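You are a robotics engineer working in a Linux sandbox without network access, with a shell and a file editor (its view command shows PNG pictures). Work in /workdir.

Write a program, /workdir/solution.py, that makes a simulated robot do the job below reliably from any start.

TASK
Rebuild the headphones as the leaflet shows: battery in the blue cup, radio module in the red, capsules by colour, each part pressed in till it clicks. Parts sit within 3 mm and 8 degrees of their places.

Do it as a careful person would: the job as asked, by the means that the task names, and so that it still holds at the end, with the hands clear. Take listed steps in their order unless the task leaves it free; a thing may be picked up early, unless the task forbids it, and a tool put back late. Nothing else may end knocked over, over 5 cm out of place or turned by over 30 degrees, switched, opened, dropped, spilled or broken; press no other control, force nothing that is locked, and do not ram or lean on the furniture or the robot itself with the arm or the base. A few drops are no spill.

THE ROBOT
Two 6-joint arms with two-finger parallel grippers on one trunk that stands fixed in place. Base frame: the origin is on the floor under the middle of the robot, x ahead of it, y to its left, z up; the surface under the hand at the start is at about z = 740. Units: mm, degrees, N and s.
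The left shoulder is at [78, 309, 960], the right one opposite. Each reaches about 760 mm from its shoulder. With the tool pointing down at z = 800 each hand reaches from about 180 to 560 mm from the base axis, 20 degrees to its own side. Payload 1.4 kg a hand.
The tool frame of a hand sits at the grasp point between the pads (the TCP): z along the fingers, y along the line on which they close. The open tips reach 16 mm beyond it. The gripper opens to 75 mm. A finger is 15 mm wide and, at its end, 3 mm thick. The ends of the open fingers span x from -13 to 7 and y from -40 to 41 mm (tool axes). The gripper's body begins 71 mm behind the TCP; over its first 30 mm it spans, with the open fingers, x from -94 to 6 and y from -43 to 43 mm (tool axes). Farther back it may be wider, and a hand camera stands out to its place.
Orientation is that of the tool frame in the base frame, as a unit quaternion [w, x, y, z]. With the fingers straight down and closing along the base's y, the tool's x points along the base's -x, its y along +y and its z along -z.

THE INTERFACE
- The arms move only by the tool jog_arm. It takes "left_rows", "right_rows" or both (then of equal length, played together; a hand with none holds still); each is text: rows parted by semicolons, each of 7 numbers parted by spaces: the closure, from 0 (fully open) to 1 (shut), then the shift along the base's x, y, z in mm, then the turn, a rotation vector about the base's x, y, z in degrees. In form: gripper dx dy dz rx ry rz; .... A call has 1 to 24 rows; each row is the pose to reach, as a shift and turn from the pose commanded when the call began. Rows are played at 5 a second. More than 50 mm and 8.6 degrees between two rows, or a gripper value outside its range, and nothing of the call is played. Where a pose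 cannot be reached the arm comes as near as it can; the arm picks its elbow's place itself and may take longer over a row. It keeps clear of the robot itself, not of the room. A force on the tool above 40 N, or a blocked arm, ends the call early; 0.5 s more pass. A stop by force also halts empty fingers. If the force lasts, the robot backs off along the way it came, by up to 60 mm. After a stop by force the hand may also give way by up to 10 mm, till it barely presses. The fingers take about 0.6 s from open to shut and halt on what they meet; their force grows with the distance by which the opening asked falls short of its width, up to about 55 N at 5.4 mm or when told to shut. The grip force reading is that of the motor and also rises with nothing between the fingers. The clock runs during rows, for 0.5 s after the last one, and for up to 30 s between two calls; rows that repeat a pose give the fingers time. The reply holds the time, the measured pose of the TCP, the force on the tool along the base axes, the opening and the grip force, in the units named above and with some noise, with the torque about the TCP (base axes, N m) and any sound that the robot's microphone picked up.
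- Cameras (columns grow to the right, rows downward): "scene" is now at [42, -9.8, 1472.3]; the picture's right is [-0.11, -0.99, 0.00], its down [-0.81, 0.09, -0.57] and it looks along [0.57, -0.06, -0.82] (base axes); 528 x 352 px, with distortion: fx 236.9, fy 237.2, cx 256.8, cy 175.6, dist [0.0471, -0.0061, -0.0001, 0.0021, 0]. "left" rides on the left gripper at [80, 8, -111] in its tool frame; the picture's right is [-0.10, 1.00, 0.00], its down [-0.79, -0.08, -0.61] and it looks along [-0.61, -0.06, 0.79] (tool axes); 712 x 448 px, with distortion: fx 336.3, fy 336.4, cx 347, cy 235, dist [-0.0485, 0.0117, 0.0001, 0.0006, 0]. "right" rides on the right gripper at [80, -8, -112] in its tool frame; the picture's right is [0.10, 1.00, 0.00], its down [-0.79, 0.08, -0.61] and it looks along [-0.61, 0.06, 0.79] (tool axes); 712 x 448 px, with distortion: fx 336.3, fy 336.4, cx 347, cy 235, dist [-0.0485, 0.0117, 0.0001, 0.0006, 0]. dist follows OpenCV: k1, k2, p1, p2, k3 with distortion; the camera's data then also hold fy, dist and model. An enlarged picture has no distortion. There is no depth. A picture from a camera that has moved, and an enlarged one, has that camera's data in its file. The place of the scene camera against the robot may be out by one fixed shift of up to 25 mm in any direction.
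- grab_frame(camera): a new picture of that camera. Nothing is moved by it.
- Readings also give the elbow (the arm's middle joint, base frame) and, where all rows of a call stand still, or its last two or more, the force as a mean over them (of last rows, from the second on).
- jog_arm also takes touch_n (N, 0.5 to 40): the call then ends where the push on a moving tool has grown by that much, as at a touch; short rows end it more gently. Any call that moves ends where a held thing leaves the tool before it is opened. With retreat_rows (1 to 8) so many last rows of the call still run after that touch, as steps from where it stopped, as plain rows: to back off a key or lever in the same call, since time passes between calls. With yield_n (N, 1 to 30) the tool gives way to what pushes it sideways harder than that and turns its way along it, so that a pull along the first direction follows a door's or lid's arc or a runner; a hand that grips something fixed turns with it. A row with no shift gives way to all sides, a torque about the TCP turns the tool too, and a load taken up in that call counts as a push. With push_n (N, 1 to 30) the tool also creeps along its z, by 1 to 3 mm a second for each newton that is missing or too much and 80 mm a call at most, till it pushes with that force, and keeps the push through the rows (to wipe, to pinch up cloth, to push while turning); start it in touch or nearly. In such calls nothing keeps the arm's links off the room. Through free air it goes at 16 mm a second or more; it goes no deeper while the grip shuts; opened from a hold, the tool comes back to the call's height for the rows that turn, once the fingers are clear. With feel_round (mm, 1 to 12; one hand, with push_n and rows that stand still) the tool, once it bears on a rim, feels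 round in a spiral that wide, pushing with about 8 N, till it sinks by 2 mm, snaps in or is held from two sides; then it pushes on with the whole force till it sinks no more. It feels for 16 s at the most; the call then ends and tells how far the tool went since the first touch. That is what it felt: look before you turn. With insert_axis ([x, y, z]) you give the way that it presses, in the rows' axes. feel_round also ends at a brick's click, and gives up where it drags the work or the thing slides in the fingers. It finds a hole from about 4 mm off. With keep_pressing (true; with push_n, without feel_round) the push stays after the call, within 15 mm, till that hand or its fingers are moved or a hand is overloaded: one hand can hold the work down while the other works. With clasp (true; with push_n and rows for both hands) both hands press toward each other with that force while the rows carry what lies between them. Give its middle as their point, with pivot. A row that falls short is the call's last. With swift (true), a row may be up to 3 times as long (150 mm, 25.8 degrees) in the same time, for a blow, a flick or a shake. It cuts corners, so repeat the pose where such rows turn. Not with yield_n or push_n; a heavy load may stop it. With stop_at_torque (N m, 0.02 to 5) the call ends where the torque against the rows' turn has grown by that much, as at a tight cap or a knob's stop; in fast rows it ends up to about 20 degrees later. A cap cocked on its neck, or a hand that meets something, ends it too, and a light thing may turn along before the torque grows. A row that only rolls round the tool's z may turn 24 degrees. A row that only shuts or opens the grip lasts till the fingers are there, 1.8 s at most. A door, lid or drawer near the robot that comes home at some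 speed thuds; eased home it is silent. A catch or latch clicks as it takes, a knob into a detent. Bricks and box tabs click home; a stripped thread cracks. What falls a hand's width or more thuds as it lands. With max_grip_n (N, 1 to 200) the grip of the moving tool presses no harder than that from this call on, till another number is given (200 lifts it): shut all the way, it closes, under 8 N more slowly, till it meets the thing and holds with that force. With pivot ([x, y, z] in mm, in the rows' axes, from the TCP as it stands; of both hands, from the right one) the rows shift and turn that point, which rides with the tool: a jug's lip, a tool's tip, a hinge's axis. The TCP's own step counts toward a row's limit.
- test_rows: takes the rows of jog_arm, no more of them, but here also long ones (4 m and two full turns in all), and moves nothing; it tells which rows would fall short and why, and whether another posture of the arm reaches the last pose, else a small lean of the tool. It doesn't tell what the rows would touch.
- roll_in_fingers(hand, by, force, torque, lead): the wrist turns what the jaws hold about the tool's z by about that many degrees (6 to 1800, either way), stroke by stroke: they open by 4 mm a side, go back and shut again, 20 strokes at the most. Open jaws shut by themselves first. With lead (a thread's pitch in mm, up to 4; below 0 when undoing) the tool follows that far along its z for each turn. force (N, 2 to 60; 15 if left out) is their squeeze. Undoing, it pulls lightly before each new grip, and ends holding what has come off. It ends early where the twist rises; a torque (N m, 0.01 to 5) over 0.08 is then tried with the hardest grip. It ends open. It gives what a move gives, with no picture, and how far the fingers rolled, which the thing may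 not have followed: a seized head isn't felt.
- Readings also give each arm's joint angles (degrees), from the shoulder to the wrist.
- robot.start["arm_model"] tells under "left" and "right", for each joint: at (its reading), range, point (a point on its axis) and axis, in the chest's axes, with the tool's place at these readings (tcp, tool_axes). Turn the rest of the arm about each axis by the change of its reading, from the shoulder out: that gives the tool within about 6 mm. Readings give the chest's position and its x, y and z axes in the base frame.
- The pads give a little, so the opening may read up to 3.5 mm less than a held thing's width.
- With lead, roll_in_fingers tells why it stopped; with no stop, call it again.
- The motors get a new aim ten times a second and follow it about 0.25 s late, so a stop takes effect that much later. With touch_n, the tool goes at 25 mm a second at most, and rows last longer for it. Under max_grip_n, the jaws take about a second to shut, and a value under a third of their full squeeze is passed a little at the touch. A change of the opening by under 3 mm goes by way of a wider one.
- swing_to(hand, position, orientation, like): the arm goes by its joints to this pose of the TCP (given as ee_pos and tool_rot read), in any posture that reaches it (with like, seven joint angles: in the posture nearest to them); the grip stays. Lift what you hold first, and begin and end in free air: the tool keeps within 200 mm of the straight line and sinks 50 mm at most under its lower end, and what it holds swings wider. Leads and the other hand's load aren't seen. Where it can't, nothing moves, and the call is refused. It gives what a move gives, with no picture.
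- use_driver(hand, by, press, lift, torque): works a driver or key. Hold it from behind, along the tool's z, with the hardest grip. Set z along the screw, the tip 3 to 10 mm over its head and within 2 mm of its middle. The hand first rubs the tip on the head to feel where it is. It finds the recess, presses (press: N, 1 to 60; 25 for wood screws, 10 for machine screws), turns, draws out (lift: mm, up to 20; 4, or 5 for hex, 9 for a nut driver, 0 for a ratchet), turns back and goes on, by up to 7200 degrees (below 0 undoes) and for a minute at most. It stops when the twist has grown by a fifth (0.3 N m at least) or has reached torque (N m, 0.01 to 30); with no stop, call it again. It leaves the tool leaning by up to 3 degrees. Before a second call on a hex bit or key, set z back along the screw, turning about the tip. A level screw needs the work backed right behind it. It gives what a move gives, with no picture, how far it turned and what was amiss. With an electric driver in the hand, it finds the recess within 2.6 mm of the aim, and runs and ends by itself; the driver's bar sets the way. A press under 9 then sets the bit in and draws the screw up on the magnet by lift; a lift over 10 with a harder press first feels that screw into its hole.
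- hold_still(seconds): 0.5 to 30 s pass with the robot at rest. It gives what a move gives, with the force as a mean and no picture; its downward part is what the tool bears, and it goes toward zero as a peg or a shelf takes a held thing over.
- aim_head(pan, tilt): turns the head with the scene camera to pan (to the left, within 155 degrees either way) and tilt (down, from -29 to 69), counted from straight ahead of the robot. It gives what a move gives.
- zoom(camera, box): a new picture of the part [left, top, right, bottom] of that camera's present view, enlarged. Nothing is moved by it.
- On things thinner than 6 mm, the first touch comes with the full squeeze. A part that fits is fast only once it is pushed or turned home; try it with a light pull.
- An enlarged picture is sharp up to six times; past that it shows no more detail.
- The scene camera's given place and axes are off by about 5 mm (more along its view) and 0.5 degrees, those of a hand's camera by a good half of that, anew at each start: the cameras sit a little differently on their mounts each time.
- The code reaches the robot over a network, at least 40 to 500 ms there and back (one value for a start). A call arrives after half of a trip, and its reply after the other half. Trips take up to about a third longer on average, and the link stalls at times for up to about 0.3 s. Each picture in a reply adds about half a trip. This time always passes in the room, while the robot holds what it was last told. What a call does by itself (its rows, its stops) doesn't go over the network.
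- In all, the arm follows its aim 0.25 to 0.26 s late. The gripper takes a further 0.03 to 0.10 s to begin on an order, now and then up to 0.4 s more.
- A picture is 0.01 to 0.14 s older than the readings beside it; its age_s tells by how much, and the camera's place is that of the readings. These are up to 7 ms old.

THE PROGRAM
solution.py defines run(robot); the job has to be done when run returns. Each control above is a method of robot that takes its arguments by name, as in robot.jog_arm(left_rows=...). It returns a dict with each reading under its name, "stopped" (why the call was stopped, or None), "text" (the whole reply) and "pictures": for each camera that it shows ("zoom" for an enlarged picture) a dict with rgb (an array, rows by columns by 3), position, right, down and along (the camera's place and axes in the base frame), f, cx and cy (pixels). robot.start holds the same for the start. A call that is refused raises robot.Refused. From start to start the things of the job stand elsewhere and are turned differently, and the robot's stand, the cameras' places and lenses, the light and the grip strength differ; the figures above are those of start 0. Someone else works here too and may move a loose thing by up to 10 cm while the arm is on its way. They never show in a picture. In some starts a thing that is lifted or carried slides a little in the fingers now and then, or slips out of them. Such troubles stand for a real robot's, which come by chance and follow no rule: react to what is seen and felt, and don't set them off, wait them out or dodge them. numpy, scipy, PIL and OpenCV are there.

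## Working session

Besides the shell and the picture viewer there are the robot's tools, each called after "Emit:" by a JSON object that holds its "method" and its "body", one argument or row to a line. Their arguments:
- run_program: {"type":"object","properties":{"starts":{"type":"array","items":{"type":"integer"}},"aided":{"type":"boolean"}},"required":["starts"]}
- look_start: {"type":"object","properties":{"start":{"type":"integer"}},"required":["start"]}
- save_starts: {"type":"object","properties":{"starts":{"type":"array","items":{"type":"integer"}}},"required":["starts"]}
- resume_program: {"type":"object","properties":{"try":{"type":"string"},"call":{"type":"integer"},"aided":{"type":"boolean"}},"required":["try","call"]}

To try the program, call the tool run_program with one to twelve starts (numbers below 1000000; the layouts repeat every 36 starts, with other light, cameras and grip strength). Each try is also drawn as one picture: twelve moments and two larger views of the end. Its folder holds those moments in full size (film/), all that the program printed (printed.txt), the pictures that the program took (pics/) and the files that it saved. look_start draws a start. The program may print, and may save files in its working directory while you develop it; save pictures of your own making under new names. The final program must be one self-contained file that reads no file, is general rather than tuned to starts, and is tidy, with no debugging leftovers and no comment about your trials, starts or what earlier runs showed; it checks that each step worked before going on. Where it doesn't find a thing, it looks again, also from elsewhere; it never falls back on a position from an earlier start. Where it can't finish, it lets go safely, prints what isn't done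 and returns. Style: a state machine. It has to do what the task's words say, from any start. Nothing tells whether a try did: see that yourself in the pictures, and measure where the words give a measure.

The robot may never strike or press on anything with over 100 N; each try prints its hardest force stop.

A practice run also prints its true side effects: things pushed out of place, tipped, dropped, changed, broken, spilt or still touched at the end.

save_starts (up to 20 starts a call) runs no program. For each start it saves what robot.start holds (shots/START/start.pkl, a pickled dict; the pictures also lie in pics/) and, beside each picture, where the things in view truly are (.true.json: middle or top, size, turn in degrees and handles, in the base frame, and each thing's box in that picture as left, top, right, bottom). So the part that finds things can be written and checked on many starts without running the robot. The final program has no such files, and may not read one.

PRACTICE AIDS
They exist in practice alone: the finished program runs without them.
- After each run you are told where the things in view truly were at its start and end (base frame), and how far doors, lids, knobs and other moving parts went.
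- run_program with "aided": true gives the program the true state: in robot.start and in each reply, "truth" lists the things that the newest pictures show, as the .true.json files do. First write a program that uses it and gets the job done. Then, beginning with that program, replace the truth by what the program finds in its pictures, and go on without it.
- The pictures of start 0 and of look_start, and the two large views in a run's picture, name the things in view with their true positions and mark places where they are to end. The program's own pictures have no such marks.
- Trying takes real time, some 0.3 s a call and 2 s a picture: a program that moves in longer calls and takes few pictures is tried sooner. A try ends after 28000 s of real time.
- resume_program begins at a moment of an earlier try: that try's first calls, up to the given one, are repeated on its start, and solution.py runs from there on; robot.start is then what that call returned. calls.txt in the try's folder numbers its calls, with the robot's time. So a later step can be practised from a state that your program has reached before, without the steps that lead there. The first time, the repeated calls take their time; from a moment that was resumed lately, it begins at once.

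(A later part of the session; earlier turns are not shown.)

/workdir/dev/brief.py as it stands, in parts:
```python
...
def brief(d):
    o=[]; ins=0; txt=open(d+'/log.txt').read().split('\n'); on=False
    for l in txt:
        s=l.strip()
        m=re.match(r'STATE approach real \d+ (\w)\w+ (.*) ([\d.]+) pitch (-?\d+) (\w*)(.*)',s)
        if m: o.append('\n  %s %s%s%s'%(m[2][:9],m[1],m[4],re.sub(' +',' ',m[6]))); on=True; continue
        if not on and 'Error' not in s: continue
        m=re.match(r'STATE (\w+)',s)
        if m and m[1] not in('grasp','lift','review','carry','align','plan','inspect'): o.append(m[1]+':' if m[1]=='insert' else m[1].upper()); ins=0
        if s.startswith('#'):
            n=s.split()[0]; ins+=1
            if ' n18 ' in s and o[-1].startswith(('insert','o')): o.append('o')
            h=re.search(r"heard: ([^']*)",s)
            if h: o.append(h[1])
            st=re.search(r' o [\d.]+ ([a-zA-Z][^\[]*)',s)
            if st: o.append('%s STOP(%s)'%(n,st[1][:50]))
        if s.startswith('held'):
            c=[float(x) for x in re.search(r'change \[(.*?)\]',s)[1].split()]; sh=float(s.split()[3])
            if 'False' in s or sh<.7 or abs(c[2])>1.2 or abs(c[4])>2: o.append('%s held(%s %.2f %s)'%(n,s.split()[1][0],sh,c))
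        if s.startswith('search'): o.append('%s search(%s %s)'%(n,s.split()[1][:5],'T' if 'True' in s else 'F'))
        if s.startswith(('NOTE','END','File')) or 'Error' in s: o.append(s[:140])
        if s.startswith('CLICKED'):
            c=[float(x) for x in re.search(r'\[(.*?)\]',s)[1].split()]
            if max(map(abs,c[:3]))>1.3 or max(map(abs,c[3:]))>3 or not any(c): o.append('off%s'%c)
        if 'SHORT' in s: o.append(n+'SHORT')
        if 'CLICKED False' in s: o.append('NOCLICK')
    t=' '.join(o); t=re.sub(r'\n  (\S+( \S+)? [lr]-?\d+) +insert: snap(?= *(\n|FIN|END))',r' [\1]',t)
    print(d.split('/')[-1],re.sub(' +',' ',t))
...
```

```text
truly, at the start (base frame, mm): bare headphone frame middle [482.0, 40.0, 753.0], turned 1.0 degrees; headphone battery middle [332.0, 208.0, 746.0], turned 167.0 degrees; radio module middle [270.0, -19.0, 746.0], turned 74.0 degrees; baffle ring middle [435.0, 281.0, 748.0], turned -11.0 degrees; blue speaker capsule middle [306.0, 276.0, 748.0], turned -146.0 degrees; ear pad middle [595.0, 246.0, 753.0], turned 127.0 degrees; baffle ring middle [407.0, -224.0, 748.0], turned -13.0 degrees; red speaker capsule middle [287.0, -215.0, 748.0], turned 121.0 degrees; ear pad middle [583.0, -204.0, 753.0], turned -95.0 degrees; headband cushion middle [339.0, 82.0, 753.0], turned -99.0 degrees; wheelhouse roof middle [445.0, -372.0, 751.0], turned -70.0 degrees; wheelhouse middle [430.0, -445.0, 755.0], turned -105.0 degrees
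truly, at the end (base frame, mm): bare headphone frame middle [484.0, 40.0, 753.0], turned 0.0 degrees; baffle ring middle [421.0, -16.0, 769.0], turned -109.0 degrees; blue speaker capsule middle [421.0, -16.0, 778.0], turned -105.0 degrees; ear pad middle [421.0, -16.0, 788.0], turned 125.0 degrees; baffle ring middle [547.0, -15.0, 769.0], turned 46.0 degrees; red speaker capsule middle [547.0, -15.0, 778.0], turned 162.0 degrees; ear pad middle [547.0, -15.0, 788.0], turned -30.0 degrees; headband cushion middle [483.0, 129.0, 756.0], turned 1.0 degrees; wheelhouse middle [430.0, -445.0, 755.0], turned -105.0 degrees; brown carton back bottom flap middle [356.0, 690.0, 751.0], turned to 0.0 degrees (shut 90.0, open 0.0); blue tape gun middle [464.0, 449.0, 769.0], turned 10.0 degrees; brown carton right wall middle [440.0, 660.0, 744.0], turned to 2.0 degrees (shut 90.0, open 0.0); brown carton back wall middle [440.0, 690.0, 751.0], turned to 178.0 degrees (shut 90.0, open 0.0); wheelhouse roof middle [445.0, -372.0, 751.0], turned -70.0 degrees; model sea base middle [472.0, -670.0, 756.0], turned -90.0 degrees; brown carton back top flap middle [524.0, 690.0, 751.0], turned to 0.0 degrees (shut 90.0, open 0.0)
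truly, parts that move: brown carton right bottom flap turns from 90 (shut) to 0 (open) degrees: -0 at the start, -0 to -0 on the way, -0 at the end; brown carton back bottom flap turns from 90 (shut) to 0 (open) degrees: 0 at the start, 0 to 0 on the way, 0 at the end; brown carton right wall turns from 90 (shut) to 0 (open) degrees: 2 at the start, 2 to 2 on the way, 2 at the end; brown carton back wall turns from 90 (shut) to 0 (open) degrees: 178 at the start, 178 to 178 on the way, 178 at the end; brown carton right top flap turns from 90 (shut) to 0 (open) degrees: -0 at the start, -0 to -0 on the way, -0 at the end; brown carton back top flap turns from 90 (shut) to 0 (open) degrees: 0 at the start, 0 to 0 on the way, 0 at the end; brown carton front bottom flap turns from 90 (shut) to 0 (open) degrees: 0 at the start, 0 to 0 on the way, 0 at the end
The headphones are rebuilt.

start 91: the program ran to its end; ended at 778 s after 424 calls; force stops 0; side effects: none; picture: runs/033_start91/film.png
truly, at the start (base frame, mm): bare headphone frame middle [581.0, -77.0, 753.0], turned -71.0 degrees; headphone battery middle [392.0, -61.0, 746.0], turned 26.0 degrees; radio module middle [423.0, -159.0, 746.0], turned 73.0 degrees; baffle ring middle [487.0, 131.0, 748.0], turned -86.0 degrees; blue speaker capsule middle [399.0, 142.0, 748.0], turned -173.0 degrees; ear pad middle [660.0, 201.0, 753.0], turned -92.0 degrees; baffle ring middle [552.0, -274.0, 748.0], turned -86.0 degrees; red speaker capsule middle [452.0, -257.0, 748.0], turned -88.0 degrees; ear pad middle [774.0, -259.0, 753.0], turned -93.0 degrees; headband cushion middle [387.0, -284.0, 753.0], turned 78.0 degrees; brown carton right bottom flap middle [460.0, 610.0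, 744.0], turned to -0.0 degrees (shut 90.0, open 0.0); brown carton back bottom flap middle [456.0, 640.0, 751.0], turned to 0.0 degrees (shut 90.0, open 0.0); blue tape gun middle [564.0, 399.0, 769.0], turned 10.0 degrees; wheelhouse roof middle [545.0, -422.0, 751.0], turned -70.0 degrees; brown carton back wall middle [540.0, 640.0, 751.0], turned to 178.0 degrees (shut 90.0, open 0.0); wheelhouse middle [530.0, -495.0, 755.0], turned -105.0 degrees
truly, at the end (base frame, mm): bare headphone frame middle [533.0, -158.0, 753.0], turned 41.0 degrees; baffle ring middle [522.0, -241.0, 769.0], turned 14.0 degrees; blue speaker capsule middle [522.0, -241.0, 778.0], turned -123.0 degrees; ear pad middle [522.0, -241.0, 788.0], turned -14.0 degrees; baffle ring middle [618.0, -159.0, 769.0], turned 10.0 degrees; red speaker capsule middle [618.0, -159.0, 778.0], turned 32.0 degrees; ear pad middle [618.0, -159.0, 788.0], turned 16.0 degrees; headband cushion middle [476.0, -91.0, 756.0], turned 41.0 degrees; brown carton back bottom flap middle [456.0, 640.0, 751.0], turned to 0.0 degrees (shut 90.0, open 0.0); wheelhouse middle [530.0, -495.0, 755.0], turned -105.0 degrees; wheelhouse roof middle [545.0, -422.0, 751.0], turned -70.0 degrees; brown carton back wall middle [540.0, 640.0, 751.0], turned to 178.0 degrees (shut 90.0, open 0.0); brown carton front bottom flap middle [456.0, 780.0, 742.0], turned to 0.0 degrees (shut 90.0, open 0.0); blue tape gun middle [564.0, 399.0, 769.0], turned 10.0 degrees; model sea base middle [572.0, -720.0, 756.0], turned -90.0 degrees; brown carton left bottom flap middle [460.0, 810.0, 748.0], turned to 0.0 degrees (shut 90.0, open 0.0)
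truly, parts that move: brown carton right bottom flap turns from 90 (shut) to 0 (open) degrees: -0 at the start, -0 to -0 on the way, -0 at the end; brown carton back bottom flap turns from 90 (shut) to 0 (open) degrees: 0 at the start, 0 to 0 on the way, 0 at the end; brown carton back wall turns from 90 (shut) to 0 (open) degrees: 178 at the start, 178 to 178 on the way, 178 at the end; brown carton front bottom flap turns from 90 (shut) to 0 (open) degrees: 0 at the start, 0 to 0 on the way, 0 at the end; brown carton left bottom flap turns from 90 (shut) to 0 (open) degrees: 0 at the start, 0 to 0 on the way, 0 at the end; brown carton right wall turns from 90 (shut) to 0 (open) degrees: 2 at the start, 2 to 2 on the way, 2 at the end; brown carton back top flap turns from 90 (shut) to 0 (open) degrees: 0 at the start, 0 to 0 on the way, 0 at the end
The headphones are rebuilt.

start 92: the program ran to its end; ended at 676 s after 385 calls; force stops 0; side effects: none; picture: runs/033_start92/film.png
truly, at the start (base frame, mm): bare headphone frame middle [562.0, -8.0, 753.0], turned -86.0 degrees; headphone battery middle [384.0, 59.0, 746.0], turned 116.0 degrees; radio module middle [378.0, -93.0, 746.0], turned -44.0 degrees; baffle ring middle [510.0, 184.0, 748.0], turned 78.0 degrees; blue speaker capsule middle [383.0, 275.0, 748.0], turned -163.0 degrees; ear pad middle [657.0, 187.0, 753.0], turned 0.0 degrees; baffle ring middle [453.0, -233.0, 748.0], turned -125.0 degrees; red speaker capsule middle [350.0, -271.0, 748.0], turned 10.0 degrees; ear pad middle [600.0, -214.0, 753.0], turned -3.0 degrees; headband cushion middle [394.0, 2.0, 753.0], turned 15.0 degrees; wheelhouse roof middle [495.0, -372.0, 751.0], turned -70.0 degrees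; wheelhouse middle [480.0, -445.0, 755.0], turned -105.0 degrees; blue tape gun middle [514.0, 449.0, 769.0], turned 10.0 degrees; brown carton right bottom flap middle [410.0, 660.0, 744.0], turned to -0.0 degrees (shut 90.0, open 0.0); deckhouse middle [625.0, -415.0, 755.0], turned -28.0 degrees; brown carton back bottom flap middle [406.0, 690.0, 751.0], turned to 0.0 degrees (shut 90.0, open 0.0)
truly, at the end (base frame, mm): bare headphone frame middle [491.0, 139.0, 753.0], turned -16.0 degrees; baffle ring middle [415.0, 103.0, 769.0], turned 164.0 degrees; blue speaker capsule middle [415.0, 103.0, 778.0], turned -20.0 degrees; ear pad middle [415.0, 103.0, 788.0], turned 22.0 degrees; baffle ring middle [537.0, 69.0, 769.0], turned -103.0 degrees; red speaker capsule middle [537.0, 69.0, 778.0], turned 14.0 degrees; ear pad middle [537.0, 69.0, 788.0], turned 109.0 degrees; headband cushion middle [515.0, 225.0, 756.0], turned -16.0 degrees; brown carton back bottom flap middle [406.0, 690.0, 751.0], turned to 0.0 degrees (shut 90.0, open 0.0); wheelhouse middle [480.0, -445.0, 755.0], turned -105.0 degrees; blue tape gun middle [514.0, 449.0, 769.0], turned 10.0 degrees; wheelhouse roof middle [495.0, -372.0, 751.0], turned -70.0 degrees; brown carton back wall middle [490.0, 690.0, 751.0], turned to 178.0 degrees (shut 90.0, open 0.0); model sea base middle [522.0, -670.0, 756.0], turned -90.0 degrees; brown carton back top flap middle [574.0, 690.0, 751.0], turned to 0.0 degrees (shut 90.0, open 0.0); deckhouse middle [625.0, -415.0, 755.0], turned -28.0 degrees
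truly, parts that move: brown carton right bottom flap turns from 90 (shut) to 0 (open) degrees: -0 at the start, -0 to -0 on the way, -0 at the end; brown carton back bottom flap turns from 90 (shut) to 0 (open) degrees: 0 at the start, 0 to 0 on the way, 0 at the end; brown carton right wall turns from 90 (shut) to 0 (open) degrees: 2 at the start, 2 to 2 on the way, 2 at the end; brown carton back wall turns from 90 (shut) to 0 (open) degrees: 178 at the start, 178 to 178 on the way, 178 at the end; brown carton front bottom flap turns from 90 (shut) to 0 (open) degrees: 0 at the start, 0 to 0 on the way, 0 at the end; brown carton back top flap turns from 90 (shut) to 0 (open) degrees: 0 at the start, 0 to 0 on the way, 0 at the end
The headphones are rebuilt.

start 94: the program ran to its end; ended at 508 s after 383 calls; force stops 0; side effects: none; picture: runs/033_start94/film.png
truly, at the start (base frame, mm): bare headphone frame middle [504.0, -2.0, 753.0], turned -98.0 degrees; headphone battery middle [285.0, 69.0, 746.0], turned 52.0 degrees; radio module middle [398.0, -165.0, 746.0], turned 16.0 degrees; baffle ring middle [413.0, 257.0, 748.0], turned 74.0 degrees; blue speaker capsule middle [353.0, 149.0, 748.0], turned -7.0 degrees; ear pad middle [589.0, 231.0, 753.0], turned 115.0 degrees; baffle ring middle [414.0, -247.0, 748.0], turned 98.0 degrees; red speaker capsule middle [321.0, -137.0, 748.0], turned -80.0 degrees; ear pad middle [591.0, -276.0, 753.0], turned -170.0 degrees; headband cushion middle [311.0, -19.0, 753.0], turned -129.0 degrees; wheelhouse roof middle [445.0, -372.0, 751.0], turned -70.0 degrees; wheelhouse middle [430.0, -445.0, 755.0], turned -105.0 degrees; deckhouse middle [575.0, -415.0, 755.0], turned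 -28.0 degrees; blue tape gun middle [464.0, 449.0, 769.0], turned 10.0 degrees
truly, at the end (base frame, mm): bare headphone frame middle [449.0, -124.0, 753.0], turned -173.0 degrees; baffle ring middle [505.0, -61.0, 769.0], turned -101.0 degrees; blue speaker capsule middle [505.0, -61.0, 778.0], turned -114.0 degrees; ear pad middle [505.0, -61.0, 788.0], turned 39.0 degrees; baffle ring middle [380.0, -76.0, 769.0], turned 5.0 degrees; red speaker capsule middle [380.0, -76.0, 778.0], turned -52.0 degrees; ear pad middle [380.0, -76.0, 788.0], turned 97.0 degrees; headband cushion middle [460.0, -212.0, 756.0], turned -174.0 degrees; wheelhouse middle [430.0, -445.0, 755.0], turned -105.0 degrees; brown carton back bottom flap middle [356.0, 690.0, 751.0], turned to 0.0 degrees (shut 90.0, open 0.0); blue tape gun middle [464.0, 449.0, 769.0], turned 10.0 degrees; brown carton right wall middle [440.0, 660.0, 744.0], turned to 2.0 degrees (shut 90.0, open 0.0); wheelhouse roof middle [445.0, -372.0, 751.0], turned -70.0 degrees; brown carton back wall middle [440.0, 690.0, 751.0], turned to 178.0 degrees (shut 90.0, open 0.0); model sea base middle [472.0, -670.0, 756.0], turned -90.0 degrees; brown carton back top flap middle [524.0, 690.0, 751.0], turned to 0.0 degrees (shut 90.0, open 0.0)
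truly, parts that move: brown carton back wall turns from 90 (shut) to 0 (open) degrees: 178 at the start, 178 to 178 on the way, 178 at the end; brown carton front bottom flap turns from 90 (shut) to 0 (open) degrees: 0 at the start, 0 to 0 on the way, 0 at the end; brown carton left bottom flap turns from 90 (shut) to 0 (open) degrees: 0 at the start, 0 to 0 on the way, 0 at the end; brown carton back bottom flap turns from 90 (shut) to 0 (open) degrees: 0 at the start, 0 to 0 on the way, 0 at the end; brown carton right wall turns from 90 (shut) to 0 (open) degrees: 2 at the start, 2 to 2 on the way, 2 at the end; brown carton right bottom flap turns from 90 (shut) to 0 (open) degrees: -0 at the start, -0 to -0 on the way, -0 at the end; brown carton back top flap turns from 90 (shut) to 0 (open) degrees: 0 at the start, 0 to 0 on the way, 0 at the end
The headphones are rebuilt.

start 95: the program ran to its end; ended at 655 s after 372 calls; force stops 0; side effects: none; picture: runs/033_start95/film.png
truly, at the start (base frame, mm): bare headphone frame middle [451.0, 0.0, 753.0], turned -90.0 degrees; headphone battery middle [312.0, 152.0, 746.0], turned 168.0 degrees; radio module middle [320.0, -90.0, 746.0], turned -80.0 degrees; baffle ring middle [387.0, 284.0, 748.0], turned -42.0 degrees; blue speaker capsule middle [244.0, 320.0, 748.0], turned -99.0 degrees; ear pad middle [533.0, 198.0, 753.0], turned 7.0 degrees; baffle ring middle [334.0, -221.0, 748.0], turned 74.0 degrees; red speaker capsule middle [241.0, -230.0, 748.0], turned 68.0 degrees; ear pad middle [532.0, -177.0, 753.0], turned 168.0 degrees; headband cushion middle [266.0, -25.0, 753.0], turned 13.0 degrees; wheelhouse roof middle [395.0, -372.0, 751.0], turned -70.0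 degrees; wheelhouse middle [380.0, -445.0, 755.0], turned -105.0 degrees; deckhouse middle [525.0, -415.0, 755.0], turned -28.0 degrees; blue tape gun middle [414.0, 449.0, 769.0], turned 10.0 degrees; headphone leaflet middle [717.0, -5.0, 873.0], turned -87.0 degrees
truly, at the end (base frame, mm): bare headphone frame middle [397.0, 68.0, 753.0], turned -45.0 degrees; baffle ring middle [313.0, 73.0, 769.0], turned -91.0 degrees; blue speaker capsule middle [313.0, 73.0, 778.0], turned 158.0 degrees; ear pad middle [313.0, 73.0, 788.0], turned 38.0 degrees; baffle ring middle [402.0, -16.0, 769.0], turned 86.0 degrees; red speaker capsule middle [402.0, -16.0, 778.0], turned 26.0 degrees; ear pad middle [402.0, -16.0, 788.0], turned 143.0 degrees; headband cushion middle [459.0, 130.0, 756.0], turned -45.0 degrees; wheelhouse middle [380.0, -445.0, 755.0], turned -105.0 degrees; brown carton right bottom flap middle [310.0, 660.0, 744.0], turned to -0.0 degrees (shut 90.0, open 0.0); brown carton back bottom flap middle [306.0, 690.0, 751.0], turned to 0.0 degrees (shut 90.0, open 0.0); blue tape gun middle [414.0, 449.0, 769.0], turned 10.0 degrees; brown carton right wall middle [390.0, 660.0, 744.0], turned to 2.0 degrees (shut 90.0, open 0.0); wheelhouse roof middle [395.0, -372.0, 751.0], turned -70.0 degrees; brown carton back wall middle [390.0, 690.0, 751.0], turned to 178.0 degrees (shut 90.0, open 0.0); model sea base middle [422.0, -670.0, 756.0], turned -90.0 degrees
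truly, parts that move: brown carton back bottom flap turns from 90 (shut) to 0 (open) degrees: 0 at the start, 0 to 0 on the way, 0 at the end; brown carton right top flap turns from 90 (shut) to 0 (open) degrees: -0 at the start, -0 to -0 on the way, -0 at the end; brown carton back top flap turns from 90 (shut) to 0 (open) degrees: 0 at the start, 0 to 0 on the way, 0 at the end; brown carton front bottom flap turns from 90 (shut) to 0 (open) degrees: 0 at the start, 0 to 0 on the way, 0 at the end; brown carton right bottom flap turns from 90 (shut) to 0 (open) degrees: -0 at the start, -0 to -0 on the way, -0 at the end; brown carton right wall turns from 90 (shut) to 0 (open) degrees: 2 at the start, 2 to 2 on the way, 2 at the end; brown carton back wall turns from 90 (shut) to 0 (open) degrees: 178 at the start, 178 to 178 on the way, 178 at the end
The headphones are rebuilt.
```

```bash
cd /workdir; cp -r src src_bak6; sed -i "s/not in('grasp','lift','review','carry','align','plan','inspect')/not in('grasp','lift','review','carry','align','plan','inspect','release','find_slot','drag')/" dev/brief.py; python3 dev/brief.py 033 | cut -c1-400
```

```text
033_start77 
 battery l0 #35SHORT insert: snap [radio mod r10] [baffle ri l0] [baffle ri r0] 
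 blue caps l0 #174 search(blue T) [blue caps l0] [red capsu r0] [ear pad l0] [ear pad r0] 
 cushion r0 [ 11. -81. 0. 0. -0. 107.] SET_DOWN APPROACH insert: snap FINISH END real 838 cpu 14
033_start78  [battery r19] 
 frame r0 [-92. -10. 0. -0. 0. -29.] 
 radio mod r19 insert: o o o snap [baffle ri l10] [baffle ri r0] [blue caps l19] [red capsu r19] [ear pad l26] 
 ear pad r26 insert: snap APPROACH insert: snap FINISH END real 817 cpu 20
033_start81  [battery r19] 
 frame r10 [-165. 16. 0. 0. -0. -60.] [radio mod r0] [baffle ri l0] [baffle ri r0] [blue caps l0] [red capsu r0] [ear pad l26] 
 ear pad r26 insert: snap APPROACH insert: snap FINISH END real 770 cpu 18
033_start82  [battery r10] [radio mod r0] [baffle ri l0] [baffle ri r0] 
 blue caps r19 insert: o snap [red capsu r0] [ear pad l32] [ear pad r0] 
 frame r0 [-48. 8. 0. -0. -0. -85.] APPROACH insert: snap FINISH END real 775 cpu 18
033_start84 
 battery r26 #39 search(batte T) [battery r19] [radio mod l32] [baffle ri r19] 
 baffle ri l26 #176 search(frame F) PUT_BACK SET_DOWN HUNT [baffle ri l26] [blue caps r19] [red capsu r32] [ear pad r19] [ear pad l26] 
 cushion r0 [-10. -77. -0. -0. 0. 33.] SET_DOWN APPROACH #421 held(T 0.97 [0.0, 0.1, 1.8, -0.2, -0.7, -0.1]) NOTE slid [ 0. 0.1 1.8 -0.2 -0.7 -0.1] insert: snap FINISH END real 860 cpu 18
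033_start86  [battery r0] [radio mod r0] [baffle ri l0] [baffle ri r0] [blue caps l0] [red capsu r0] [ear pad l0] [ear pad r0] 
 frame r19 [-24. -66. 0. -0. -0. -60.] APPROACH insert: snap FINISH END real 812 cpu 16
033_start87  [battery r10] [radio mod r0] 
 baffle ri l0 #111 STOP(stopped in row 15 (left hand): the held thing left) NOTE travel failed [ -4.6 -45.9 1.6 -0.1 -0.5 5.7] RECOVER SCAN #116 search(baffl T) 
 baffle ri l0 NOTE neighbour moved [baffle ri l0] [baffle ri r0] [blue caps l0] [red capsu r0] [ear pad l0] [ear pad r0] 
 frame r19 [ -26. -182. 0. -0. -0. 73.] APPROACH insert: snap FINISH END real 791 cpu 18
033_start89  [battery l10] [radio mod r26] [baffle ri l0] 
 baffle ri r26 #152 held(T 0.68 [0.5, 0.8, -0.1, 0.1, 0.1, 0.0]) insert: snap [blue caps l0] [red capsu l32] [ear pad l0] 
 ear pad r26 insert: snap APPROACH insert: snap FINISH END real 734 cpu 15
033_start91  [battery r0] [radio mod r0] [baffle ri l26] 
 baffle ri r10 #130 search(baffl T) [baffle ri r19] 
 blue caps r26 insert: o snap [red capsu r19] [ear pad l32] 
 ear pad r50 [-140. -8. 0. 0. 0. 0.] 
 ear pad r32 #305 STOP(stopped in row 1 (right hand): the held thing left) NOTE travel failed [-87.9 116.7 4. -0.2 -1. -35. ] RECOVER SCAN #310 search(ear T) 
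 ear pad r30 [-118. -76. 0. 0. 0. 0.] 
 ear pad r0 #338 held(T 0.65 [-4.3, -0.2, -0.2, -0.0, 0.1, -2.2]) insert: snap 
 frame r10 [ 40. -111. 0. -0. -0. 112.] APPROACH NOTE slid [ 0.3 0.2 0.9 -0.3 0. 0.4] insert: snap FINISH END real 1029 cpu 19
033_start92  [battery l19] [radio mod r10] [baffle ri l0] [baffle ri r0] [blue caps l0] 
 red capsu r0 #216 search(red T) [red capsu r0] [ear pad l32] 
 ear pad r0 #298 held(T 0.61 [-1.6, 0.2, -0.1, -0.0, 0.2, 0.6]) insert: snap 
 frame l0 [-37. 99. 0. -0. 0. 73.] APPROACH insert: snap FINISH END real 940 cpu 18
033_start94  [battery l0] [radio mod r0] [baffle ri l0] [baffle ri r0] [blue caps l10] [red capsu r0] [ear pad l0] [ear pad r0] 
 frame r0 [-17. -78. 0. 0. 0. -78.] APPROACH insert: snap FINISH END real 762 cpu 17
033_start95  [battery l0] [radio mod r10] [baffle ri l0] [baffle ri r0] [blue caps l0] [red capsu r0] [ear pad l0] 
 ear pad r0 #290 held(T 0.64 [-1.6, -0.4, 0.0, -0.2, 0.6, -0.7]) insert: snap 
 frame l19 [-52. 33. 0. 0. 0. 40.] APPROACH insert: snap FINISH END real 928 cpu 18
```

```bash
cd /workdir; wc -l src/*; cat src/a_head.py src/b_shapes.py
```

```text
  106 src/a_head.py
   99 src/b_shapes.py
  264 src/c_vision.py
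  355 src/d_arm.py
  340 src/e_things.py
  261 src/f_plan.py
  404 src/g_job.py
 1829 total
"""Rebuilds the cordless headphones in the order of the leaflet.

Units are mm, degrees and N. Poses are 4 x 4 matrices. The pose of a thing has its origin in the
middle of its foot; that of the frame lies between the cups, x towards the red cup and y towards
the band.
"""
import re
from dataclasses import dataclass, field
from itertools import product

import cv2
import numpy as np
from scipy.linalg import block_diag
from scipy.spatial.transform import Rotation

TABLE = 740.0
UP = np.array([0.0, 0.0, 1.0])


# ---------------------------------------------------------------------------- poses

def pose(shift=(0, 0, 0), turn=(0, 0, 0)):
    """The pose with this position and rotation vector."""
    matrix = np.eye(4)
    matrix[:3, :3] = cv2.Rodrigues(np.radians(np.asarray(turn, float)))[0]
    matrix[:3, 3] = shift
    return matrix


def flat(x, y, yaw=0.0, z=TABLE):
    return pose((x, y, z), (0, 0, yaw))


def twist(matrix):
    """Position and rotation vector of a pose."""
    turn = Rotation.from_matrix(matrix[:3, :3]).as_rotvec(degrees=True)
    return np.concatenate([matrix[:3, 3], turn])


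def inverse(matrix):
    result = np.eye(4)
    result[:3, :3] = matrix[:3, :3].T
    result[:3, 3] = -matrix[:3, 3] @ matrix[:3, :3]
    return result


def apply(matrix, points):
    """Points under a pose. A stack of poses gives a stack of results."""
    points = np.asarray(points, float)
    shift = matrix[..., :3, 3] if points.ndim == 1 or matrix.ndim == 2 else matrix[..., None, :3, 3]
    return points @ np.swapaxes(matrix[..., :3, :3], -1, -2) + shift


def raised(matrix, height):
    return pose((0, 0, height)) @ matrix


def nudged(matrix, step):
    """The pose shifted, and turned about its own origin, along the outer axes."""
    result = pose(turn=step[3:]) @ matrix
    result[:3, 3] = matrix[:3, 3] + step[:3]
    return result


def gap(start, end):
    """The step for which nudged(start, step) is end."""
    step = twist(end @ inverse(start))
    step[:3] = end[:3, 3] - start[:3, 3]
    return step


def carried(lever):
    """Turns a small step at one point into the same step at a point that lies lever from it."""
    matrix = np.eye(6)
    matrix[:3, 3:] = np.radians(np.cross(np.eye(3), lever)).T
    return matrix


def in_axes(matrix):
    """Turns a small step along the outer axes into one along the axes of the pose."""
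    return np.kron(np.eye(2), matrix[:3, :3].T)


def yaw_of(matrix):
    return np.degrees(np.arctan2(matrix[1, 0], matrix[0, 0]))


def tilt_of(matrix):
    return np.degrees(np.arccos(np.clip(matrix[2, 2], -1, 1)))


def wrapped(angle, period=360.0):
    return (angle + period / 2) % period - period / 2


def norm(vectors):
    return np.linalg.norm(vectors, axis=-1)


def dot(first, second):
    return (first * second).sum(-1)


def unit(vectors):
    return vectors / np.maximum(norm(vectors), 1e-9)[..., None]


# ---------------------------------------------------------------------------- shapes

@dataclass
class Shape:
    """What a camera can see of a thing.

    edges: (points, tangents, outward directions, colour on the inner side)
    bodies: (corners of a convex body, its colour), seen by their outline
    tubes: (x, y, inner radius, outer radius, bottom, top), which hide what lies behind them
    """
    edges: list = field(default_factory=list)
    bodies: list = field(default_factory=list)
    tubes: list = field(default_factory=list)

    def __add__(self, other):
        return Shape(self.edges + other.edges, self.bodies + other.bodies, self.tubes + other.tubes)

    def moved(self, x, y, z):
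        shift = np.array([x, y, z], float)
        return Shape([(points + shift, *rest) for points, *rest in self.edges],
                     [(corners + shift, colour) for corners, colour in self.bodies],
                     [(a + x, b + y, inner, outer, low + z, high + z)
                      for a, b, inner, outer, low, high in self.tubes])

    def hidden(self, points, eye):
        """Which of the points a tube hides from the eye."""
        result = np.zeros(len(points), bool)
        slope = (eye[:2] - points[:, :2]) / np.maximum(eye[2] - points[:, 2:], 1.0)
        for x, y, inner, outer, low, high in self.tubes:
            first, last = np.maximum(low - points[:, 2], 0.4), high - points[:, 2]
            foot = points[:, :2] - (x, y)
            nearest = -(foot * slope).sum(1) / np.maximum((slope ** 2).sum(1), 1e-9)
            radii = [norm(foot + slope * rise[:, None])
                     for rise in (np.clip(nearest, first, np.maximum(first, last)), first, last)]
            result |= (last > first) & (radii[0] < outer) & (np.maximum(*radii[1:]) > inner)
        return result

    def seen_from(self, eye):
        """Points, tangents, outward directions and colours of the edges that the eye sees."""
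        pieces = self.edges + [(*outline(corners, eye), colour) for corners, colour in self.bodies]
        points, tangents, outward = (np.vstack([piece[i] for piece in pieces]) for i in range(3))
        colours = np.concatenate([[piece[3]] * len(piece[0]) for piece in pieces])
        shown = ~self.hidden(points, eye)
        return points[shown], tangents[shown], outward[shown], colours[shown]


def hull_of(points):
    return cv2.convexHull(points.astype(np.float32))[:, 0]


def depth_in(hull, points):
    """How far the points lie inside a flat convex hull."""
    sides = unit(np.roll(hull, -1, 0) - hull)
    return dot(points[..., None, :] - hull, np.column_stack([-sides[:, 1], sides[:, 0]])).min(-1)


def outline(corners, eye, count=72):
    """Evenly spread points on the outline of a convex body, with their directions."""
    ahead = unit(corners.mean(0) - eye)
    across = np.linalg.svd(ahead[None])[2][1:]
    rays = corners - eye
    drawn = 1000 * rays @ across.T / (rays @ ahead)[:, None]
    hull = cv2.convexHull(drawn.astype(np.float32), returnPoints=False)[:, 0]
    following = np.roll(hull, -1)
    lengths = norm(drawn[following] - drawn[hull])
    ends = np.cumsum(lengths)
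    along = (np.arange(count) + 0.5) / count * ends[-1]
    side = np.searchsorted(ends, along)
    stretch = corners[following[side]] - corners[hull[side]]
    points = corners[following[side]] - stretch * ((ends[side] - along) / lengths[side])[:, None]
    return points, unit(stretch), unit(points - corners.mean(0))


def circle(radius, z, colour, count=56, outward=None):
    angles = (np.arange(count) + 0.5) * 2 * np.pi / count
    radial = np.column_stack([np.cos(angles), np.sin(angles), np.zeros(count)])
    across = radial if outward is None else np.tile(np.array(outward, float), (count, 1))
    return radial * radius + (0, 0, z), np.cross((0, 0, 1), radial), across, colour


def line(start, end, outward, colour, count=6):
    start, end = np.array(start, float), np.array(end, float)
    points = start + (np.arange(count)[:, None] + 0.5) / count * (end - start)
    return points, np.tile(unit(end - start), (count, 1)), np.tile(np.array(outward, float), (count, 1)), colour


def lathe(*profile):
    """Corners of a round body, from (radius, height) pairs."""
    return np.vstack([circle(radius, z, None, 48)[0] for radius, z in profile])


def block(length, width, height, rounding):
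    """Corners of a box with rounded edges."""
    steps = np.radians([0, 30, 60, 90])
    ball = np.array([(np.cos(e) * np.cos(a), np.cos(e) * np.sin(a), np.sin(e)) for e in steps for a in steps])
    corner = np.array([length, width, height]) / 2 - rounding + rounding * ball
    signs = [(a, b, c) for a in (1, -1) for b in (1, -1) for c in (1, -1)]
    return np.vstack([corner * sign for sign in signs]) + (0, 0, height / 2)
```

```bash
cd /workdir; cat src/c_vision.py
```

```text
# ---------------------------------------------------------------------------- pictures

COLOURS = {
    "red": lambda r, g, b: np.minimum(r - g, r + b - 2 * g),
    "blue": lambda r, g, b: b - g,
    "yellow": lambda r, g, b: np.minimum(r, g) - b - np.maximum(r - g, 0) / 2,
    "green": lambda r, g, b: g - np.maximum(r, b),
    "brown": lambda r, g, b: r - b,
}
CONTRAST = 0.2
BLEEDING = 0.6


class View:
    """One picture, as maps that tell how much of each colour its pixels have."""

    def __init__(self, picture, balance):
        self.rgb = cv2.GaussianBlur(picture["rgb"].astype(np.float32) * np.float32(balance), (0, 0), 0.7)
        self.size = np.array(self.rgb.shape[1::-1])
        self.focal = np.array([picture["f"], picture.get("fy", picture["f"])])
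        self.centre = np.array([picture["cx"], picture["cy"]])
        self.dist = np.array(picture.get("dist", np.zeros(5)), float)
        self.maps = {}

    def project(self, points):
        xy = points[..., :2] / np.maximum(points[..., 2:], 1.0)
        k1, k2, p1, p2, k3 = self.dist
        square = np.minimum((xy ** 2).sum(-1, keepdims=True), 3.0)
        skew = 2 * (xy @ (p2, p1))[..., None]
        radial = 1 + square * (k1 + square * (k2 + square * k3))
        return (xy * (radial + skew) + square * (p2, p1)) * self.focal + self.centre

    def contains(self, pixels, margin=4):
        return ((pixels >= margin) & (pixels <= self.size - 1 - margin)).all(-1)

    def map(self, colour):
        """'light', 'dark', one of COLOURS, or 'not' and one of these."""
        if colour not in self.maps:
            r, g, b = cv2.split(self.rgb)
            total = r + g + b + 30
            if colour == "dark" or colour.startswith("not "):
                self.maps[colour] = -self.map("light" if colour == "dark" else colour[4:])
            elif colour == "light":
                self.maps[colour] = np.sqrt(total) / 10
            else:
                self.maps[colour] = np.clip(3 * COLOURS[colour](r, g, b) / total, 0, 0.9)
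        return self.maps[colour]

    def sample(self, colours, pixels):
        """For each row of pixels, the values in the map of that row's colour."""
        values = np.zeros(pixels.shape[:-1], np.float32)
        for colour in set(colours):
            rows = colours == colour
            values[rows] = cv2.remap(self.map(colour), pixels[rows].astype(np.float32), None,
                                     cv2.INTER_LINEAR, borderMode=cv2.BORDER_REPLICATE)
        return values

    def grain(self):
        """The direction of the edge at each pixel, doubled so that it does not matter which side is lighter."""
        root = np.sqrt(self.rgb + 10)
        doubled = ((cv2.Sobel(root, -1, 1, 0) + 1j * cv2.Sobel(root, -1, 0, 1)) ** 2).sum(-1)
        doubled /= abs(doubled) + 6
        return np.dstack([doubled.real, doubled.imag]).astype(np.float32)


@dataclass
class Fit:
    """A thing's pose in the camera, what the picture says of it, and the share of edges found."""
    pose: np.ndarray
    information: np.ndarray
    pull: np.ndarray
    share: float
    count: int

    @property
    def score(self):
        return self.share * self.count / (self.count + 15)

    def good(self, share, count=25):
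        return self.share >= share and self.count >= count


class Shot:
    """The pictures that one camera took from one place, from the widest to the most enlarged."""

    def __init__(self, views, covers=()):
        self.views = views
        self.covers = list(covers)

    def covered(self, points):
        """Which points (in the camera's frame) lie behind one of the convex covers."""
        result = np.zeros(len(points), bool)
        xy = points[:, :2] / np.maximum(points[:, 2:], 1.0)
        for corners in self.covers:
            result |= depth_in(hull_of(corners[:, :2] / np.maximum(corners[:, 2:], 1.0)), xy) > -0.012
        return result

    def edges(self, shape, placed):
        """Yields, for each view, the edge points that it shows best.

        With them come their pixels, outward normals, colours, and pixels per mm.
        """
        points, tangents, outward, colours = shape.seen_from(inverse(placed)[:3, 3])
        seen = apply(placed, points)
        left = (seen[:, 2] > 30) & ~self.covered(seen)
        for view in reversed(self.views):
            pixels = view.project(seen)
            own = left & view.contains(pixels)
            left &= ~own
            if own.any():
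                along, out = (view.project(apply(placed, points[own] + 0.1 * step[own])) - pixels[own]
                              for step in (tangents, outward))
                normals = unit(along[:, ::-1] * (1, -1))
                normals *= np.sign((normals * out).sum(1))[:, None]
                yield view, points[own], pixels[own], normals, colours[own], view.focal[0] / seen[own, 2]

    def slide(self, shape, placed, reach):
        """The best score of the shape, moved by up to reach in its own plane, and its pose there."""
        steps = np.arange(-reach, reach + 0.1, 1.5)
        shifts = np.stack(np.meshgrid(steps, steps, [0.0]), -1).reshape(-1, 3)
        score, count = np.zeros(len(shifts)), 0
        for view, points, pixels, normals, colours, scale in self.edges(shape, placed):
            per_mm = np.stack([view.project(apply(placed, points + axis)) - pixels for axis in np.eye(3)], 1)
            moved = pixels[:, None] + shifts @ per_mm
            side = (normals * np.maximum(1.6 * scale, 1.2)[:, None])[:, None]
            contrast = view.sample(colours, moved - side) - view.sample(colours, moved + side)
            score += np.tanh(contrast / CONTRAST).sum(0)
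            count += len(points)
        best = np.argmax(score - 0.002 * count * norm(shifts))
        return score[best] / (count + 20), placed @ pose(shifts[best])

    def measure(self, shape, placed, reach):
        """Looks for each edge within reach: its offset, the offset's gradient, noise and strength.

        The gradient is by the pose, and by the pixels that a colour bleeds over its edge.
        """
        found = []
        for view, points, pixels, normals, colours, scale in self.edges(shape, placed):
            span = max(reach * np.median(scale), 2.0)
            steps = np.arange(-span - 1.5, span + 1.6, 0.5)
            across = (pixels[:, None] + steps[:, None] * normals[:, None]).astype(np.float32)
            drop, change = (profile[:, :-6] - profile[:, 6:] for profile in (
                view.sample(colours, across), cv2.remap(view.rgb, across, None, cv2.INTER_LINEAR)))
            steps, rows = steps[3:-3], np.arange(len(points))
            peak = np.argmax(np.tanh(drop / (2 * CONTRAST)) * np.exp(-0.5 * (steps / span) ** 2), 1)
            strength = drop[rows, peak] / CONTRAST
            drop = dot(change, unit(change[rows, peak])[:, None])
            for _ in range(4):
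                peak = np.clip(peak, 1, len(steps) - 2)
                peak += np.argmax([drop[rows, peak + k] for k in (-1, 0, 1)], 0) - 1
            inside = (peak > 0) & (peak < len(steps) - 1)
            peak = np.clip(peak, 1, len(steps) - 2)
            before, top, after = (drop[rows, peak + k] for k in (-1, 0, 1))
            offset = steps[peak] + np.clip(0.25 * (before - after) / np.minimum(before - 2 * top + after, -1e-6), -0.5, 0.5)
            bleeding = [-1 if colour.startswith(("dark", "not ")) else 1 for colour in colours]
            gradient = np.column_stack([dot(view.project(apply(placed @ small, points)) - pixels, normals) / 0.01
                                        for small in SMALL_STEPS] + [bleeding])
            noise = np.hypot(0.1, 0.25 / scale)
            found.append((offset / scale, gradient / scale[:, None], noise, strength * inside))
        return [np.concatenate(column) for column in zip(*found)]

    def fit(self, shape, start, prior, spread):
        """Draws the shape onto its edges. spread is the covariance of the prior pose, in its own axes."""
        placed, belief = start, np.linalg.inv(block_diag(spread, BLEEDING ** 2))
        for reach in (2.5, 2.0, 1.5, 1.0, 0.7, 0.6):
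            measured = self.measure(shape, placed, reach)
            if not measured:
                return Fit(prior, np.zeros((6, 6)), np.zeros(6), 0.0, 0)
            offset, gradient, noise, strength = measured
            trust = np.clip(2 * strength - 0.3, 0, 1) / (4 * noise ** 2)
            off_prior, step = np.append(twist(inverse(prior) @ placed), 0), np.zeros(7)
            for _ in range(4):
                rest = offset - gradient @ step
                weight = trust / (1 + (rest / np.hypot(noise, 0.3 * reach)) ** 2) ** 2
                information = gradient.T @ (gradient * weight[:, None])
                step = np.linalg.solve(information + belief, gradient.T @ (weight * offset) - belief @ off_prior)
            placed = placed @ pose(step[:3], step[3:6])
        rest = offset - gradient @ step
        good = (abs(rest) < 0.2 + 2 * noise) & (strength > 0.25)
        information = information[:6, :6] - np.outer(information[:6, 6], information[6, :6]) / (information + belief)[6, 6]
        return Fit(placed, information, gradient[:, :6].T @ (weight * rest), good.mean(), int(good.sum()))

    def best_fit(self, shape, starts, reach, prior, spread):
        """The best fit from the likeliest of the starts. Without a prior, each start is its own."""
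        slid = sorted((self.slide(shape, start, reach) for start in starts), key=lambda found: -found[0])
        fits = []
        for _, start in slid[:3]:
            fit = self.fit(shape, start, start if prior is None else prior, spread)
            if 0.25 < fit.share < 0.8:
                again = self.slide(shape, fit.pose, 3)[1]
                fits.append(self.fit(shape, again, again if prior is None else prior, spread))
            fits.append(fit)
        return max(fits, key=lambda fit: fit.score)

    def shows(self, placed):
        """Whether the origin of a pose in the camera is in plain view."""
        point = placed[None, :3, 3]
        return point[0, 2] > 30 and self.views[0].contains(self.views[0].project(point), 20)[0] and not self.covered(point)[0]

    def spots(self, camera, mark, middle, reach):
        """Places on the table within reach of middle where a ring-shaped mark shows, best first."""
        colour, height, inner, outer, beyond = mark
        steps = np.arange(-reach - 60, reach + 60.1, 2.0)
        grid = np.stack(np.meshgrid(middle[0] + steps, middle[1] + steps, [TABLE + height]), -1)[:, :, 0]
        seen = apply(inverse(camera), grid)
        plan, shown = np.zeros(grid.shape[:2], np.float32), np.zeros(grid.shape[:2], bool)
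        for view in self.views:
            pixels = view.project(seen).astype(np.float32)
            own = view.contains(pixels, 1) & (seen[..., 2] > 30)
            plan[own] = cv2.remap(view.map(colour), pixels, None, cv2.INTER_LINEAR)[own]
            shown |= own
        if not shown.any():
            return []
        plan[~shown] = np.median(plan[shown])
        radius = 2.0 * np.hypot(*np.mgrid[-31:32, -31:32])
        zones = [(radius >= inner) & (radius <= outer), (radius > beyond) & (radius < beyond + 9)]
        if inner > 0:
            zones.append((radius < inner - 2) & (radius > inner - 11))
        means = [cv2.filter2D(plan, -1, zone.astype(np.float32) / zone.sum()) for zone in zones]
        around = cv2.filter2D(plan ** 2, -1, zones[1].astype(np.float32) / zones[1].sum()) - means[1] ** 2
        score = means[0] - np.max(means[1:], 0) - 0.5 * np.sqrt(abs(around))
        peaks = (score >= cv2.dilate(score, np.ones((9, 9)))) & (score > 0) & shown
        peaks &= norm(grid[..., :2] - middle[:2]) <= reach
        return grid[peaks][np.argsort(-score[peaks])][:, :2]


class Imprint:
    """The edges that a held part shows to the hand's camera. They stay in place unless it slides."""

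    def __init__(self, shot, shape, placed):
        view = shot.views[0]
        mask = np.zeros(view.rgb.shape[:2], np.uint8)
        edges = apply(placed, shape.seen_from(inverse(placed)[:3, 3])[0])
        for corners, value, rim in [(edges, 1, 4)] + [(cover, 0, 8) for cover in shot.covers]:
            hull = np.int32(hull_of(view.project(corners)).round())
            cv2.polylines(cv2.fillConvexPoly(mask, hull, value), [hull], True, value, rim)
        self.grain = view.grain() * mask[..., None]

    def is_in(self, shot, reach=25):
        padded = cv2.copyMakeBorder(shot.views[0].grain(), *[reach] * 4, cv2.BORDER_CONSTANT)
        match = cv2.matchTemplate(padded, self.grain, cv2.TM_CCORR) / ((self.grain ** 2).sum() + 1)
        return match[reach - 1:reach + 2, reach - 1:reach + 2].max() > max(0.4, match.max() - 0.02)


SMALL_STEPS = [pose(step[:3], step[3:]) for step in 0.01 * np.eye(6)]


def camera_pose(picture):
    """Where the readings put the camera of this picture."""
    matrix = np.eye(4)
    axes = np.column_stack([picture[name] for name in ("right", "down", "along")])
    matrix[:3, :3] = Rotation.from_matrix(axes).as_matrix()
    matrix[:3, 3] = picture["position"]
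    return matrix


def white_balance(rgb):
    """Gains that make the table, the commonest grey of a picture, a middle grey."""
    pixels = rgb[::4, ::4].reshape(-1, 3).astype(float)
    level = pixels.mean(1)
    grey = (level > 55) & (level < 215) & (np.ptp(pixels, axis=1) < 0.35 * level)
    return 125 / np.median(pixels[grey] if grey.sum() > 100 else pixels + 1, axis=0)
```

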